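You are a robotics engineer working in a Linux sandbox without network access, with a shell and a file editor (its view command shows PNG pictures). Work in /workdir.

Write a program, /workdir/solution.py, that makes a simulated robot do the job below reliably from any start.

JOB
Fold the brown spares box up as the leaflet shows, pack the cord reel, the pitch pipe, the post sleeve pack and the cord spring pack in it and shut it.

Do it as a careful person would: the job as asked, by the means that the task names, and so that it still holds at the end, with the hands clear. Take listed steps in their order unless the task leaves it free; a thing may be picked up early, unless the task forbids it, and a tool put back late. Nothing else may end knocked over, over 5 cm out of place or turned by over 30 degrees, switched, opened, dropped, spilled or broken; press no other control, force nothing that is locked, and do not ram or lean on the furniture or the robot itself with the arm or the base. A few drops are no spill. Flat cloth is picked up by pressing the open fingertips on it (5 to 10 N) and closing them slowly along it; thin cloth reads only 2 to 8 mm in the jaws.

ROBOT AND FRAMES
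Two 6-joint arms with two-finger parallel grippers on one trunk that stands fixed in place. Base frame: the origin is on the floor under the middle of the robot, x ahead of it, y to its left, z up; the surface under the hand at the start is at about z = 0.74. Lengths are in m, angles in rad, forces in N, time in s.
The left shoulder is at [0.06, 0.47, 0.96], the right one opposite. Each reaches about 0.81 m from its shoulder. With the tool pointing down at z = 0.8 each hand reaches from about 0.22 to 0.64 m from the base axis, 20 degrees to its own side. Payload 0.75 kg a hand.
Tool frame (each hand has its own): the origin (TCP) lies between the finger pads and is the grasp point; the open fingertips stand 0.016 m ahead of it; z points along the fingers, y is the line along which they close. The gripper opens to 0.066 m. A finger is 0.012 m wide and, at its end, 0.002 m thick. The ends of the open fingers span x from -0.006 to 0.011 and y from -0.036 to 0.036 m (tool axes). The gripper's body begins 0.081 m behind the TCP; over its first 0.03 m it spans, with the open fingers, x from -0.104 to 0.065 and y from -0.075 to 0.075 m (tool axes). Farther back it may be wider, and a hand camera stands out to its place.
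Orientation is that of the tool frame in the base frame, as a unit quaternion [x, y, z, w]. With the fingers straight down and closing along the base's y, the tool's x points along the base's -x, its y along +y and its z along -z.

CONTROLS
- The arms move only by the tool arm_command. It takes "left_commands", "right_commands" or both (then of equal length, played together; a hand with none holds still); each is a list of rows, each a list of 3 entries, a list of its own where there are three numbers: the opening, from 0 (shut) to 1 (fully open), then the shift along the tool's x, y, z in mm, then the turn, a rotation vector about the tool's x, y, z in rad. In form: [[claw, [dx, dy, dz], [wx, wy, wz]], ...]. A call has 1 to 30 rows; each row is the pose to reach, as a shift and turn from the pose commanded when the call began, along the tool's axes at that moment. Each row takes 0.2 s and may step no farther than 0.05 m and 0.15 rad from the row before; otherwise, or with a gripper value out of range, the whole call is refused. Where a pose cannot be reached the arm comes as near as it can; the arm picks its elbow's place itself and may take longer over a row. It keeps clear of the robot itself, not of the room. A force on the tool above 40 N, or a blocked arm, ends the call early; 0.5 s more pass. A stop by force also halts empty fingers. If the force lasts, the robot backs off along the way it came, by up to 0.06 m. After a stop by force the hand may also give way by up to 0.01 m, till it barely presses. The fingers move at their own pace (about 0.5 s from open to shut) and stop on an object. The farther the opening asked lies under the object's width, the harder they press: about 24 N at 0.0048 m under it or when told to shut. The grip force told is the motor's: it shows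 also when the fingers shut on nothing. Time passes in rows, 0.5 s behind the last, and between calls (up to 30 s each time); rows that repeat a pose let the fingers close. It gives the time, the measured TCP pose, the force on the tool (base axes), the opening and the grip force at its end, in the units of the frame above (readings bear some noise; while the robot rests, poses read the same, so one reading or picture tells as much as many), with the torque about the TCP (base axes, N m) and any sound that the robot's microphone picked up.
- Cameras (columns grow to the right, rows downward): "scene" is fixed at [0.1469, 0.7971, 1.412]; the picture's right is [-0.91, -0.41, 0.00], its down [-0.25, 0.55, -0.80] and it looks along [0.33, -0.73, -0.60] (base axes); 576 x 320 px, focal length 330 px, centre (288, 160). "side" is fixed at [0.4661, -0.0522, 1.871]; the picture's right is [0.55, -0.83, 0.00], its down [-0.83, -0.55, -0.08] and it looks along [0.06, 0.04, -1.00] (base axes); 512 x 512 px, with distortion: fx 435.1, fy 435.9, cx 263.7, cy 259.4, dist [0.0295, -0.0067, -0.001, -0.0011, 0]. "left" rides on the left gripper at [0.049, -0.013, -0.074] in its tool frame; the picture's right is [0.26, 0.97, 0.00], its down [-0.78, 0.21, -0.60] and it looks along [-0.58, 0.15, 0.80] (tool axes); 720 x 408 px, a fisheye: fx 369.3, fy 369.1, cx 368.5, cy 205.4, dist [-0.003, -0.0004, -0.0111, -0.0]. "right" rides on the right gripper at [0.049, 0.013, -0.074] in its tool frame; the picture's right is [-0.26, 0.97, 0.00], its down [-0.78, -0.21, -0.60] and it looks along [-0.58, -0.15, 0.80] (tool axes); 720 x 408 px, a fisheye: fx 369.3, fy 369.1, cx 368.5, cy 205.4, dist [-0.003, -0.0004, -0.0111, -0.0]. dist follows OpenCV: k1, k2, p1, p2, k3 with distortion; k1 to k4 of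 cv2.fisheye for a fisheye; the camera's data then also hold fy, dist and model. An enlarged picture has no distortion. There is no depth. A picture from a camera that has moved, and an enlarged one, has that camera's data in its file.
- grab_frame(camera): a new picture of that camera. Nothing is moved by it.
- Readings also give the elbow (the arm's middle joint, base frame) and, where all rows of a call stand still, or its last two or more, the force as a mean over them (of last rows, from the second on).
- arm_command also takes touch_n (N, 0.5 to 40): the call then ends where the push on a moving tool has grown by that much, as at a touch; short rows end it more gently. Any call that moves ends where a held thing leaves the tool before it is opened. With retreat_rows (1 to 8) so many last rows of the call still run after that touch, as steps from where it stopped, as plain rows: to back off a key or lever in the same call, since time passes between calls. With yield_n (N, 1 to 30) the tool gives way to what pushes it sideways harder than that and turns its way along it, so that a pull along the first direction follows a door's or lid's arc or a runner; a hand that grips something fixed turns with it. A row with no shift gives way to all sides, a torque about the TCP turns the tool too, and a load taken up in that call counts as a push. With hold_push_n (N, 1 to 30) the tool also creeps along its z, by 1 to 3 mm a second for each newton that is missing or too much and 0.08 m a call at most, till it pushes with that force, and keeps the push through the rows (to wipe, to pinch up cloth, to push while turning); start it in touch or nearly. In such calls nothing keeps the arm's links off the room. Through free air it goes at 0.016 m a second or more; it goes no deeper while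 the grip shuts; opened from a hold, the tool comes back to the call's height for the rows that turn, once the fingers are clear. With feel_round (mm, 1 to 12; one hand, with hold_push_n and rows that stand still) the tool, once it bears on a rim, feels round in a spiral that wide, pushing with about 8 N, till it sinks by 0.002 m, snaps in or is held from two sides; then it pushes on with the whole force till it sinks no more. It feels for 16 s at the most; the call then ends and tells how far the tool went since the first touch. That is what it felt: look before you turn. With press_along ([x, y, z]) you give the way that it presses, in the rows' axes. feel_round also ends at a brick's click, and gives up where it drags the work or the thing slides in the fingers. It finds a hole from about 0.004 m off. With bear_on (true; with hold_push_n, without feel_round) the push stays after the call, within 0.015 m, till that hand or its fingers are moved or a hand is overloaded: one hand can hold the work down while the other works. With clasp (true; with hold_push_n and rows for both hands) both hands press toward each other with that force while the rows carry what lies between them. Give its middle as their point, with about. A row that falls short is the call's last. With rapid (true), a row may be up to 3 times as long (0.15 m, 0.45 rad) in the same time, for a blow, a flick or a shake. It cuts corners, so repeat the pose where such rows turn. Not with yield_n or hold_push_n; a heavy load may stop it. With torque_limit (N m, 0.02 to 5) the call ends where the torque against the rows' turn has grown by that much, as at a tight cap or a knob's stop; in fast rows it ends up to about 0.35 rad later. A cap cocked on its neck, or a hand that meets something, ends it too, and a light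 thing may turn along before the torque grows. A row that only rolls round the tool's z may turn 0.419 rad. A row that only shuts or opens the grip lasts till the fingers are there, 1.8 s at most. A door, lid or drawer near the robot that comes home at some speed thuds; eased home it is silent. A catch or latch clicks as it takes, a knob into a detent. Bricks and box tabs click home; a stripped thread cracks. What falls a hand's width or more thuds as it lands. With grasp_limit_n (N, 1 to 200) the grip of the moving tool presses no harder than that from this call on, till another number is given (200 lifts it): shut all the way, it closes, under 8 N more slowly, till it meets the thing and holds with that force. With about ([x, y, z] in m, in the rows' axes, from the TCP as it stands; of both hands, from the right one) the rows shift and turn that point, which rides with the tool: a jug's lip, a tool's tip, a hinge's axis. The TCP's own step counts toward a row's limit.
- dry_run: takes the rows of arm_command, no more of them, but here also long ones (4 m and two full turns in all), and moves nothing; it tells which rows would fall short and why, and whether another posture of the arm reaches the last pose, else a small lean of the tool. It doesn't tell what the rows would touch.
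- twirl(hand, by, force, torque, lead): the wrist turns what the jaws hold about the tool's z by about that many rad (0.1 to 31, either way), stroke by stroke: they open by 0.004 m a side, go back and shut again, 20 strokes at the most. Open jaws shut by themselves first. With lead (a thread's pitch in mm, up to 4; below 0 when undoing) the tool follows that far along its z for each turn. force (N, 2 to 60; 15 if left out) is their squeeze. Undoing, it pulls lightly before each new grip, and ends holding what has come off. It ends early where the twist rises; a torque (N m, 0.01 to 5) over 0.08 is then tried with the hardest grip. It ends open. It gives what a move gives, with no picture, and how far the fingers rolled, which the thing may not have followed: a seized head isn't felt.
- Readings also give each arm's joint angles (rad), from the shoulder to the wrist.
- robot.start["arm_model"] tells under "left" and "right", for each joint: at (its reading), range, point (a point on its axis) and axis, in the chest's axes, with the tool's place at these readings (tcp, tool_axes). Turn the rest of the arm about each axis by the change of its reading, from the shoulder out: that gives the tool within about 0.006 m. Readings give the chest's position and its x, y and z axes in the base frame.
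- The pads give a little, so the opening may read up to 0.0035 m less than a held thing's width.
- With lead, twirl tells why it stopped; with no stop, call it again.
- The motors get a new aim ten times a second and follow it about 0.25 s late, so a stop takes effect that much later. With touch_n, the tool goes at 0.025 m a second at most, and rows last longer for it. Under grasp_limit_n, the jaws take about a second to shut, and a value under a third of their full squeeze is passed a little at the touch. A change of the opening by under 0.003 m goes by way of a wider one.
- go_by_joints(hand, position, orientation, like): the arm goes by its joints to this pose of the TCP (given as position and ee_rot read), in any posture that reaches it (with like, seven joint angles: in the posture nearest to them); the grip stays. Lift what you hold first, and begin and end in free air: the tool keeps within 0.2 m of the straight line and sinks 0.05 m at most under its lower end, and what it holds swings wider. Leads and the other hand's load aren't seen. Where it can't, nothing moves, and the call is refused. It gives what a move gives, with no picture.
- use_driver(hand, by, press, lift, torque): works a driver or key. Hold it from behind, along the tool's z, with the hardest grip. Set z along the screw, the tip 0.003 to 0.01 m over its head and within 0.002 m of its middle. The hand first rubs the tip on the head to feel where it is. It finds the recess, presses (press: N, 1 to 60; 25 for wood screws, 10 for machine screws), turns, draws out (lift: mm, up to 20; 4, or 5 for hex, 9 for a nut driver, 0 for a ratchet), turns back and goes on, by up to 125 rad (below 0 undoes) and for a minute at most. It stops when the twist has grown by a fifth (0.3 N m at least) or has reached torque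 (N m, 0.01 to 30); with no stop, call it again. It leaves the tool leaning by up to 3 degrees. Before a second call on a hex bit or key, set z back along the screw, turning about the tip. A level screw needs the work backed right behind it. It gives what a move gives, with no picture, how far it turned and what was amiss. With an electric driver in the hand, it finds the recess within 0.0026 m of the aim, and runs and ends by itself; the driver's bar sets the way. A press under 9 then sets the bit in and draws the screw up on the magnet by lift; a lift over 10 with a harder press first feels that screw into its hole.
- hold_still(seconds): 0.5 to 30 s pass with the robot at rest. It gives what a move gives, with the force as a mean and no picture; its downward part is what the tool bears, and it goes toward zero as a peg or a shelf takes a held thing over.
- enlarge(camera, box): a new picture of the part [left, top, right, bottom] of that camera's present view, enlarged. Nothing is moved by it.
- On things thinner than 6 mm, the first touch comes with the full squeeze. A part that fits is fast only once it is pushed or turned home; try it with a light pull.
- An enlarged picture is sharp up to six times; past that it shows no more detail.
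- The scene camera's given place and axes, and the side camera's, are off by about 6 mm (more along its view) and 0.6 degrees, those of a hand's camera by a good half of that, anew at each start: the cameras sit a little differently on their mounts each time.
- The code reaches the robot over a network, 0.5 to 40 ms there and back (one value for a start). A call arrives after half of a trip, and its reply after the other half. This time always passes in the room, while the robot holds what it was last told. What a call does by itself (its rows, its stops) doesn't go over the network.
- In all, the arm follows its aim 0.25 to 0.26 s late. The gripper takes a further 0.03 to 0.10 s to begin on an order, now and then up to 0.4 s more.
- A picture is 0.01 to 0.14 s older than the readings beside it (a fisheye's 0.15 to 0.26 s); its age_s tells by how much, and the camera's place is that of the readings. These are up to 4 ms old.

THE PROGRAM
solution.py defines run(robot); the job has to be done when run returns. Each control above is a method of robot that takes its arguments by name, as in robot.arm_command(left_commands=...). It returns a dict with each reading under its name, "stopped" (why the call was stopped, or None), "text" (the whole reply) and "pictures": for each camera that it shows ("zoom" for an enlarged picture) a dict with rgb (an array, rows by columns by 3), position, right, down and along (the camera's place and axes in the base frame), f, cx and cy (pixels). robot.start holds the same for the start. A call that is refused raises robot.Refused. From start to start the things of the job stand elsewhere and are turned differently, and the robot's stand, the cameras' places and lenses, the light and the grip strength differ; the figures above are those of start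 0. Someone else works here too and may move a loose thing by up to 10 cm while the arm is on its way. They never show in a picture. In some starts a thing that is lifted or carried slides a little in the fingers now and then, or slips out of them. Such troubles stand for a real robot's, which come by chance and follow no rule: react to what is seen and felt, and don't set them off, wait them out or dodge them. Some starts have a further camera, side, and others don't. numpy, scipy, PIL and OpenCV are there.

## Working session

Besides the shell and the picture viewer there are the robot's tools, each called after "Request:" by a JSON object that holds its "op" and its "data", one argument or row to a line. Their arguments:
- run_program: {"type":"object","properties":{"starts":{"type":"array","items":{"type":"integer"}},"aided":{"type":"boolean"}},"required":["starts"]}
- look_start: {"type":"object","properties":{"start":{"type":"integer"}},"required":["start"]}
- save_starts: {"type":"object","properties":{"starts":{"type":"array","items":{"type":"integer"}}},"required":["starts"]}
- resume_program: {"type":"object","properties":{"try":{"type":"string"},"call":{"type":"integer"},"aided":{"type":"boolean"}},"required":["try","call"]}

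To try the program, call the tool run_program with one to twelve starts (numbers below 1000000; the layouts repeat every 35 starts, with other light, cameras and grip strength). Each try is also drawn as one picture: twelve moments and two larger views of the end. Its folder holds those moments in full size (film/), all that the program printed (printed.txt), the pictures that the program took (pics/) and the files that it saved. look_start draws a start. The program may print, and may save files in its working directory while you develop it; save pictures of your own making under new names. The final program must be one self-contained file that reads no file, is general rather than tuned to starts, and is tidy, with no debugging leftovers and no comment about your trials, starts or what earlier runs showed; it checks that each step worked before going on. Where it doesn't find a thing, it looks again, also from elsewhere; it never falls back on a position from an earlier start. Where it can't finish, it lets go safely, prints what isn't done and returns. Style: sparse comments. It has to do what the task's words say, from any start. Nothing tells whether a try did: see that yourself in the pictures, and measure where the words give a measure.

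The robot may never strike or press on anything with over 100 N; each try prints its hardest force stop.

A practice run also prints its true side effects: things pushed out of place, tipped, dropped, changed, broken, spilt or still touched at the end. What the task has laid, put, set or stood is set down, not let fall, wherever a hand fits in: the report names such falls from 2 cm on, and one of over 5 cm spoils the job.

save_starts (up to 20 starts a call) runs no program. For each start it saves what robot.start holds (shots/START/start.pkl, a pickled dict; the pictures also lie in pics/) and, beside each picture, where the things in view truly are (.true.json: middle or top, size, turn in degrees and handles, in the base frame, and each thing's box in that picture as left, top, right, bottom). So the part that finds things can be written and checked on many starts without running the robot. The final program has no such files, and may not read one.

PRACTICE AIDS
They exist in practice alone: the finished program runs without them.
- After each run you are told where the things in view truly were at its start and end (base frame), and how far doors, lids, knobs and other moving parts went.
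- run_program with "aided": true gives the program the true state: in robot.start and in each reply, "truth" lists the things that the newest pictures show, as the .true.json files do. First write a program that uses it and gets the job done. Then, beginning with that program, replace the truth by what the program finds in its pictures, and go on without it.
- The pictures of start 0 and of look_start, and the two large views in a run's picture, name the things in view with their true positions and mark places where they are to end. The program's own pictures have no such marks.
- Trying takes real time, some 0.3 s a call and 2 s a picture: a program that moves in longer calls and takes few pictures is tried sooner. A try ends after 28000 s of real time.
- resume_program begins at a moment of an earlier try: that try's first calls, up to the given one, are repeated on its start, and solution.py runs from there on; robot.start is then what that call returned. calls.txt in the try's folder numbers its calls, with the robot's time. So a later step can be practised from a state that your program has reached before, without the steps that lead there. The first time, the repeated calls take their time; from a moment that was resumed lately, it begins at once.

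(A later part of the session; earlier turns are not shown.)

```bash
cd /workdir && cat solution.py && wc -l src/*.py
```

```text
import sys; sys.path.insert(0,'/workdir/dev')
from devlib import *
def first(job):
    job.fold_lid(); raise Halt()
def run(robot): dev_run(robot,trust=False,pics=True,notes=True,first=first)
   73 src/a_base.py
  390 src/b_arm.py
  121 src/c_box.py
  334 src/d_view.py
  522 src/e_fold.py
  144 src/f_pack.py
  286 src/g_job.py
 1870 total
```

```bash
cd /workdir && cat src/a_base.py src/b_arm.py
```

```text
import re
from copy import deepcopy
from functools import cached_property, partial
from itertools import product

import cv2
import numpy as np
from scipy.ndimage import map_coordinates
from scipy.spatial.distance import cdist
from scipy.spatial.transform import Rotation

A = np.array
MM = 1e-3
TABLE = 0.74
CARD = 0.003
X, Y, Z = np.eye(3)
rad = np.radians


class Failed(Exception):
    """A step that cannot go on as planned."""


class Stopped(Failed):
    """A move that the robot broke off."""


def unit(v):
    v = np.asarray(v, float)
    return v / np.linalg.norm(v)


def cross(a, b):
    return A([a[1] * b[2] - a[2] * b[1], a[2] * b[0] - a[0] * b[2], a[0] * b[1] - a[1] * b[0]])


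def rot(v):
    return cv2.Rodrigues(np.asarray(v, float))[0]


def log_rot(R):
    return Rotation.from_matrix(R).as_rotvec()


def rot_y(a):
    c, s = np.cos(a), np.sin(a)
    return A([[c, 0, s], [0, 1, 0], [-s, 0, c]])


def rot_z(a):
    c, s = np.cos(a), np.sin(a)
    return A([[c, -s, 0], [s, c, 0], [0, 0, 1]])


def wrap(a):
    return (a + np.pi) % (2 * np.pi) - np.pi


def bearing(way):
    return np.degrees(np.arctan2(way[1], way[0]))


def frame(z, y):
    z = unit(z)
    y = unit(np.asarray(y, float) - z * (z @ y))
    return np.column_stack([cross(y, z), y, z])


def leaning(heading, lean, roll=0.0):
    """Fingers lean towards a heading, from straight down (degrees)."""
    return rot_z(rad(heading)) @ rot_y(-rad(lean)) @ np.diag([-1.0, 1, -1]) @ rot_z(rad(roll))


# ---------------------------------------------------------------- arms

UPPER, FORE, HAND, ELBOW_BEND = 0.3059, 0.3, 0.1997, 0.1974
TIP = A([0.003, 0.0, 0.016])
Q_LOW = A([-3.0, -1.75, 0.45, -2.6, 0.2, -2.95])
Q_HIGH = A([3.0, 1.19, 3.0, 2.6, 2.15, 2.95])
STIFFNESS = A([150.0, 200.0, 200.0, 40.0, 60.0, 20.0])
FULL_OPEN = 0.066
PLATFORM = A([0.18, 0, 0.833])
# fingers, rail, both cameras and wrist, as spans in mm from the fingertips
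BLOCKS = [((-15, 15), (-45, 45), (-75, -30)), ((-25, 22), (-75, 75), (-130, -97)), ((-107, -55), (-22, 22), (-145, -105)),
          ((27, 62), (-30, 30), (-125, -88)), ((-28, 25), (-30, 30), (-235, -130))]
BODY = A([p for block in BLOCKS for p in product(*(np.linspace(a, b, 2 + (b - a) // 30) for a, b in block))]) * MM


def off_platform(points):
    return np.hypot(*np.maximum(points - PLATFORM, 0).T[::2]).min()


class Arm:
    """Poses are those of the shut fingertips, corrected by the calibration."""

    def __init__(self, name):
        self.name = name
        self.side = 1 if name == 'left' else -1
        self.shoulder = A([0.06, 0.47 * self.side, 0.96])
        self.home = A([0.46, 0.39 * self.side, TABLE])
        self.signs = A([-1, 1, 1, -1, 1, -1]) if name == 'left' else np.ones(6)
        self.errors = np.zeros(16)
        self.trim = np.zeros((2, 6))
        self.sight = True

    def chain(self, q):
        base = rot_z(q[0])
        elbow = self.shoulder + base @ rot_y(q[1] + ELBOW_BEND)[:, 2] * UPPER
        fore = base @ rot_y(q[1] + q[2])
        wrist = elbow + fore[:, 2] * FORE
        rolled = fore @ rot_z(q[3])
        R = rolled @ rot_y(q[4]) @ rot_z(q[5])
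        points = [self.shoulder, self.shoulder, elbow, wrist, wrist, wrist]
        axes = [Z, base[:, 1], base[:, 1], fore[:, 2], rolled[:, 1], R[:, 2]]
        return wrist + R[:, 2] * HAND, R, points, axes

    def tip(self, q):
        p, R = self.chain(q)[:2]
        return p + R @ TIP, R

    def body(self, q):
        p, R = self.tip(q)
        return BODY @ R.T + p

    def jacobian(self, q):
        p, R, points, axes = self.chain(q)
        p = p + R @ TIP
        return A([[*cross(a, p - o), *a] for o, a in zip(points, axes)]).T

    def solve(self, p, R):
        """Joints for a pose, with the wrist bent downward; None if there are none."""
        w = p - R @ (TIP + Z * HAND) - self.shoulder
        r = np.hypot(w[0], w[1])
        c = (r * r + w[2] ** 2 - UPPER ** 2 - FORE ** 2) / (2 * UPPER * FORE)
        if abs(c) > 1:
            return None
        bend = np.arccos(c)
        q0 = np.arctan2(w[1], w[0])
        q1 = np.arctan2(r, w[2]) - np.arctan2(FORE * np.sin(bend), UPPER + FORE * c) - ELBOW_BEND
        q2 = bend + ELBOW_BEND
        M = (rot_z(q0) @ rot_y(q1 + q2)).T @ R
        q = A([q0, q1, q2, np.arctan2(M[1, 2], M[0, 2]), np.arccos(min(M[2, 2], 1)), np.arctan2(M[2, 1], -M[2, 0])])
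        return q if np.all(q > Q_LOW) and np.all(q < Q_HIGH) else None

    def easy(self, p, R):
        """Joints for a pose that keeps off the limits and off the robot's platform; else None."""
        q = self.solve(p, R)
        return q if q is not None and q[2] > 0.55 and abs(q[5]) < 2.8 and off_platform(self.body(q)) > 0.017 else None

    def joints_at(self, p, R, near):
        q = near.copy()
        for _ in range(3):
            at, turn = self.tip(q)
            J = self.jacobian(q) * A([1, 1, 1, 0.2, 0.2, 0.2])[:, None]
            miss = np.r_[p - at, 0.2 * log_rot(R @ turn.T)]
            q += np.linalg.solve(J.T @ J + 1e-4 * np.eye(6), J.T @ miss)
        return q

    def load(self, q):
        _, R, points, axes = self.chain(q)
        elbow, wrist = points[2], points[3]
        masses = [(elbow, 0.8), ((elbow + wrist) / 2, 0.9), (wrist, 0.3), (wrist + R @ [-0.015, 0, 0.1], 0.7)]
        return A([sum(-9.81 * m * cross(at - points[j], Z) @ axes[j] for at, m in masses[first:])
                  for j, first in ((1, 0), (2, 1), (3, 3), (4, 3))]) - [7, 3.5, 0, 0]

    def offset(self, q, errors=None, load=None):
        errors = self.errors if errors is None else errors
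        d = errors[:6].copy()
        d[1:5] += errors[6:10] * (self.load(q) if load is None else load)
        return d

    @staticmethod
    def slack(load):
        """How far the joints sag behind their aim, and how far friction holds them back either way."""
        sag = np.r_[0, load * [2.24, 1.56, 11.7, 2.0] + [19.0, 5.8, 0, 0], 0]
        return sag * 1e-3, A([2.8, 17.3 + load[0], 8.6, 3.2, 5.2, 3.0]) * 1e-3

    def read(self, reply):
        R = Rotation.from_quat(reply[self.name + '_ee_rot']).as_matrix()
        p = A(reply[self.name + '_position'])
        near = A(reply[self.name + '_joint angles'])[[0, 1, 3, 4, 5, 6]] * self.signs
        self.motors = self.joints_at(p + R @ TIP, R, near)
        self.width = reply[self.name + '_grip_width']
        self.squeeze = reply.get(self.name + '_finger_force', 0)
        self.felt = A(reply[self.name + '_contact_force'])

    @property
    def q(self):
        return self.motors + self.offset(self.motors)

    @property
    def pose(self):
        return self.tip(self.q)

    def within_reach(self, p, R):
        """The place itself, or the nearest at that height that the arm reaches."""
        places = p + np.outer(np.arange(0, 0.21, 0.02), unit((self.home - p) * [1, 1, 0]))
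        return next((place for place in places if self.solve(place, R) is not None), p)

    def holding_pose(self):
        """The command that keeps the arm where it is; the robot goes on from it after a stop."""
        return self.chain(self.motors - 0.9 * self.slack(self.load(self.motors))[0])[:2]

    def rest_here(self):
        self.command, self.aim_q, self.aim = self.holding_pose(), self.q, self.pose
        self.force, self.way = np.zeros(3), np.zeros(6)

    def correct(self, errors):
        self.aim_q = self.aim_q + self.offset(self.aim_q, errors) - self.offset(self.aim_q)
        self.aim, self.errors = self.tip(self.aim_q), errors

    def command_for(self, q, force):
        """Motor aim that brings the joints to q through friction, pressing with force."""
        step = q - self.aim_q
        self.way = np.clip(self.way + step / 0.002, -1, 1)
        self.aim_q = q
        load = self.load(q)
        (sag, play), (up, down) = self.slack(load), self.trim
        lead = (up + down) / 2 - sag + self.way * ((up - down) / 2 + play)
        press = self.jacobian(q)[:3].T @ force / STIFFNESS
        return self.chain(q - self.offset(q, load=load) + lead + press)[:2]


class Goal:
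    def __init__(self, p=None, R=None, grip=None, force=None):
        self.p, self.R, self.grip, self.force = p, R, grip, force


class Rig:
    def __init__(self, robot):
        self.robot, self.clicks = robot, 0
        self.errors = {name: np.zeros(len(spread)) for name, spread in SPREADS.items()}
        self.scene = View(robot.start['pictures']['scene'], 'scene', None, self.errors['scene'])
        self.left, self.right = self.arms = Arm('left'), Arm('right')
        for arm in self.arms:
            arm.read(robot.start)
            arm.grip = min(1.0, arm.width / FULL_OPEN)
            arm.rest_here()
        self.reset_commands()

    def call(self, name, **arguments):
        reply = getattr(self.robot, name)(**arguments)
        if 'left_position' in reply:
            for arm in self.arms:
                arm.read(reply)
        self.clicks += reply['text'].count('click')
        return reply

    def rows(self, paths, speed):
        """Cuts the straight pieces between goals into rows of equal number for all arms."""
        now = {a: (*a.aim, a.grip, a.force, a.aim_q) for a in paths}
        rows = {a: [] for a in paths}
        for k in range(max(map(len, paths.values()))):
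            ends, n = {}, 1
            for a, path in paths.items():
                g = path[k] if k < len(path) else Goal()
                given = (g.p, g.R, g.grip, g.force)
                p, R, grip, force = (old if new is None else new for old, new in zip(now[a], given))
                turn = log_rot(now[a][1].T @ R)
                ends[a] = A(p, float), turn, grip, A(force, float)
                way = np.linalg.norm(p - now[a][0]) + np.linalg.norm(force - now[a][3]) * MM
                n = max(n, way / (0.2 * speed), np.linalg.norm(turn) / min(0.13, 1.6 * speed))
            n = int(np.ceil(n))
            for a in paths:
                p0, R0, _, f0, _ = now[a]
                p, turn, grip, force = ends[a]
                for s in np.arange(1, n + 1) / n:
                    at, R = p0 + (p - p0) * s, R0 @ rot(turn * s)
                    q = a.solve(at, R)
                    if q is None:
                        raise Failed(f'the {a.name} hand does not reach {at.round(3)}')
                    now[a] = (at, R, grip, f0 + (force - f0) * s, q)
                    rows[a].append(now[a])
        return rows

    @staticmethod
    def small_steps(commands):
        steps = {a: [] for a in commands}
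        last = {a: a.command for a in commands}
        for row in zip(*commands.values()):
            new = dict(zip(commands, row))
            turns = {a: log_rot(last[a][1].T @ new[a][1]) for a in new}
            n = int(np.ceil(max(max(np.linalg.norm(new[a][0] - last[a][0]) / 0.049,
                                    np.linalg.norm(turns[a]) / 0.148, 0.1) for a in new)))
            for a, (p, _, grip) in new.items():
                steps[a] += [(last[a][0] + (p - last[a][0]) * s, last[a][1] @ rot(turns[a] * s), grip)
                             for s in np.arange(1, n + 1) / n]
            last = new
        return steps

    def play(self, rows, carrying=False, **options):
        """Card that gives way under a finger does not end the move."""
        commands = {a: [(*a.command_for(q, force), grip) for _, _, grip, force, q in rows[a]] for a in rows}
        for a in rows:
            p, R, a.grip, a.force, _ = rows[a][-1]
            a.aim = p, R
        for _ in range(40):
            commands = self.small_steps(commands)
            total = len(next(iter(commands.values())))
            if not total:
                break
            done = int(np.ceil(total / np.ceil(total / 22)))
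            arguments = {}
            for a, path in commands.items():
                p0, R0 = a.command
                arguments[a.name + '_commands'] = [[float(grip), (R0.T @ (p - p0) / MM).tolist(), log_rot(R0.T @ R).tolist()]
                                                   for p, R, grip in path[:done]]
                a.command = path[done - 1][:2]
            reply = self.call('arm_command', **arguments, **options)
            stopped = reply['stopped']
            if stopped and 'left the tool' in stopped and not carrying:
                done = int(re.search(r'in row (\d+)', reply['text']).group(1)) - 1
                for a in self.arms:
                    commands.setdefault(a, [(*a.command, a.grip)] * total)
                    a.command = a.holding_pose()
            elif stopped or 'hand out of reach' in reply['text']:
                for a in self.arms:
                    a.rest_here()
                raise Stopped(stopped or 'a hand fell short')
            commands = {a: path[done:] for a, path in commands.items()}

    def move(self, paths, speed=0.15, wait=0, **options):
        rows = self.rows(paths, speed)
        for a in rows:
            rows[a] += rows[a][-1:] * wait
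        self.play(rows, **options)

    def go(self, arm, p=None, R=None, grip=None, force=None, **options):
        self.move({arm: [Goal(p, R, grip, force)]}, **options)

    def swing(self, goals, wait=0):
        """In free air: goes to the goals by the joints. One hand waits if the two would come close."""
        steps = {}
        for a, g in goals.items():
            q = a.solve(g.p, g.R)
            if q is None:
                raise Failed(f'the {a.name} hand does not reach {g.p.round(3)}')
            n = max(np.linalg.norm(g.p - a.aim[0]) / 0.045, np.abs(q - a.aim_q).max() / 0.12, 1)
            steps[a] = np.linspace(a.aim_q, q, int(np.ceil(n)) + 1)
            a.trim[:] = 0
        longest = max(map(len, steps.values()))

        def timed(late, delay):
            return {a: [s[np.clip(k - delay * (a is late), 0, len(s) - 1)] for k in range(1, longest + delay + wait)]
                    for a, s in steps.items()}

        def room(path):
            return min(0.04, *(cdist(*map(Arm.body, path, row)).min() for row in zip(*path.values())))

        path = timed(None, 0)
        if len(goals) > 1 and room(path) < 0.04:
            path = max([path] + [timed(a, delay) for delay in (longest // 2, longest) for a in goals], key=room)
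        grips = {a: a.grip if g.grip is None else g.grip for a, g in goals.items()}
        self.play({a: [(*a.tip(q), grips[a], np.zeros(3), q) for q in path[a]] for a in goals})

    def rise(self, *arms, height=0.1):
        low = [a for a in arms if a.aim[0][2] < TABLE + height - 0.01]
        if low:
            self.move({a: [Goal(force=np.zeros(3)), Goal(a.within_reach(A([*a.aim[0][:2], TABLE + height]), a.aim[1]))] for a in low})

    def travel(self, goals, height=0.1):
        """Up, across and straight down to the goals."""
        self.rise(*goals, height=height)
        self.swing({a: Goal(A([*g.p[:2], max(g.p[2], TABLE + height)]), g.R, g.grip) for a, g in goals.items()})
        self.move({a: [Goal(g.p)] for a, g in goals.items()})

    def settle(self, *arms, within=0.0012):
        """In free air: takes out what friction has left between aim and pose."""
        for _ in range(4):
            off = [a for a in arms if np.linalg.norm(a.pose[0] - a.aim[0]) > within]
            if not off:
                break
            for a in off:
                miss = a.aim_q - a.q
                miss /= max(1, np.abs(miss).max() / 0.014)
                stuck = np.abs(miss) > 0.0012
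                a.trim += A([a.way > 0.9, a.way < -0.9]) * stuck * miss * 0.8
                a.way = np.where(stuck, np.sign(miss), a.way)
            self.move({a: [Goal()] for a in off}, wait=1)

    def lag(self, arm, way):
        return (arm.aim[0] - arm.pose[0]) @ way

    def make_up(self, arm, way, most=6):
        """Pushes on along way, by at most that many newtons, till the hand reads as far as it was aimed."""
        for _ in range(3):
            more = min(most, self.lag(arm, way) * 500)
            if more < 0.6:
                break
            most -= more
            self.go(arm, force=arm.force + way * more, speed=0.03, wait=1)

    def let_go(self, height):
        """Opens what is shut on something, rises, and sets the commanded poses anew."""
        moves = [{a: [Goal(grip=min(1, a.width / FULL_OPEN + 0.25), force=0 * Z)] * 3} for a in self.arms if a.width > 0.0012]
        moves += [{a: [Goal(A([*a.aim[0][:2], z]), force=0 * Z)]} for a in sorted(self.arms, key=lambda a: -a.aim[0][2])
                  for z in np.arange(a.aim[0][2] + 0.05, TABLE + height + 0.05, 0.05)]
        for move in moves:
            try:
                self.move(move, speed=0.1)
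            except Failed:
                continue
        self.reset_commands()

    def reset_commands(self):
        """Rows count from the last command, which is only known for sure after a move by the joints."""
        for a in self.arms:
            p, R = a.holding_pose()
            try:
                self.call('go_by_joints', hand=a.name, position=p.tolist(), orientation=Rotation.from_matrix(R).as_quat().tolist(),
                          like=np.insert(a.motors * a.signs, 2, 0).tolist())
            except self.robot.Refused:
                continue
            a.rest_here()
            a.command = p, R

    def look(self, arm):
        picture = self.call('grab_frame', camera=arm.name)['pictures'][arm.name]
        return View(picture, arm.name, arm, arm.errors)

    def overview(self, points):
        """The part of the scene camera's picture that holds the points, enlarged."""
        uv, size = self.scene.project(points), self.scene.card.shape[::-1]
        low, high = np.clip(uv.min(0), 0, A(size) - 40), np.clip(uv.max(0), 40, size)
        picture = self.call('enlarge', camera='scene', box=[int(v) for v in (*low, *high)])['pictures']['zoom']
        return View(picture, 'scene', None, self.errors['scene'])

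    def look_from(self, goals):
        self.swing(goals, wait=2)
        return [self.look(a) for a in goals]

    def sees(self, box, arms):
        return misfit([self.look(a) for a in arms], box, 0) < 0.06

    def holds(self, arm, least, most):
        return least < arm.width / MM < most


class Rehearsal(Rig):
    """Goes through moves without the robot; fails where an arm lacks reach or room."""

    def __init__(self, rig):
        self.left, self.right = self.arms = deepcopy(rig.arms)
        self.clicks = rig.clicks

    def play(self, rows, **options):
        for a in rows:
            for *_, q in rows[a][::-2]:
                body = a.body(q)
                if off_platform(body) < 0.014 or np.max(body @ [1, 0, -0.45]) > 0.6 - 0.45 * TABLE:
                    raise Failed(f'the {a.name} hand has no room')
            p, R, a.grip, a.force, a.aim_q = rows[a][-1]
            a.aim = p, R

    def lag(self, arm, way):
        return 0

    def granted(self, *arguments, **options):
        return True

    settle = make_up = sees = holds = granted
```

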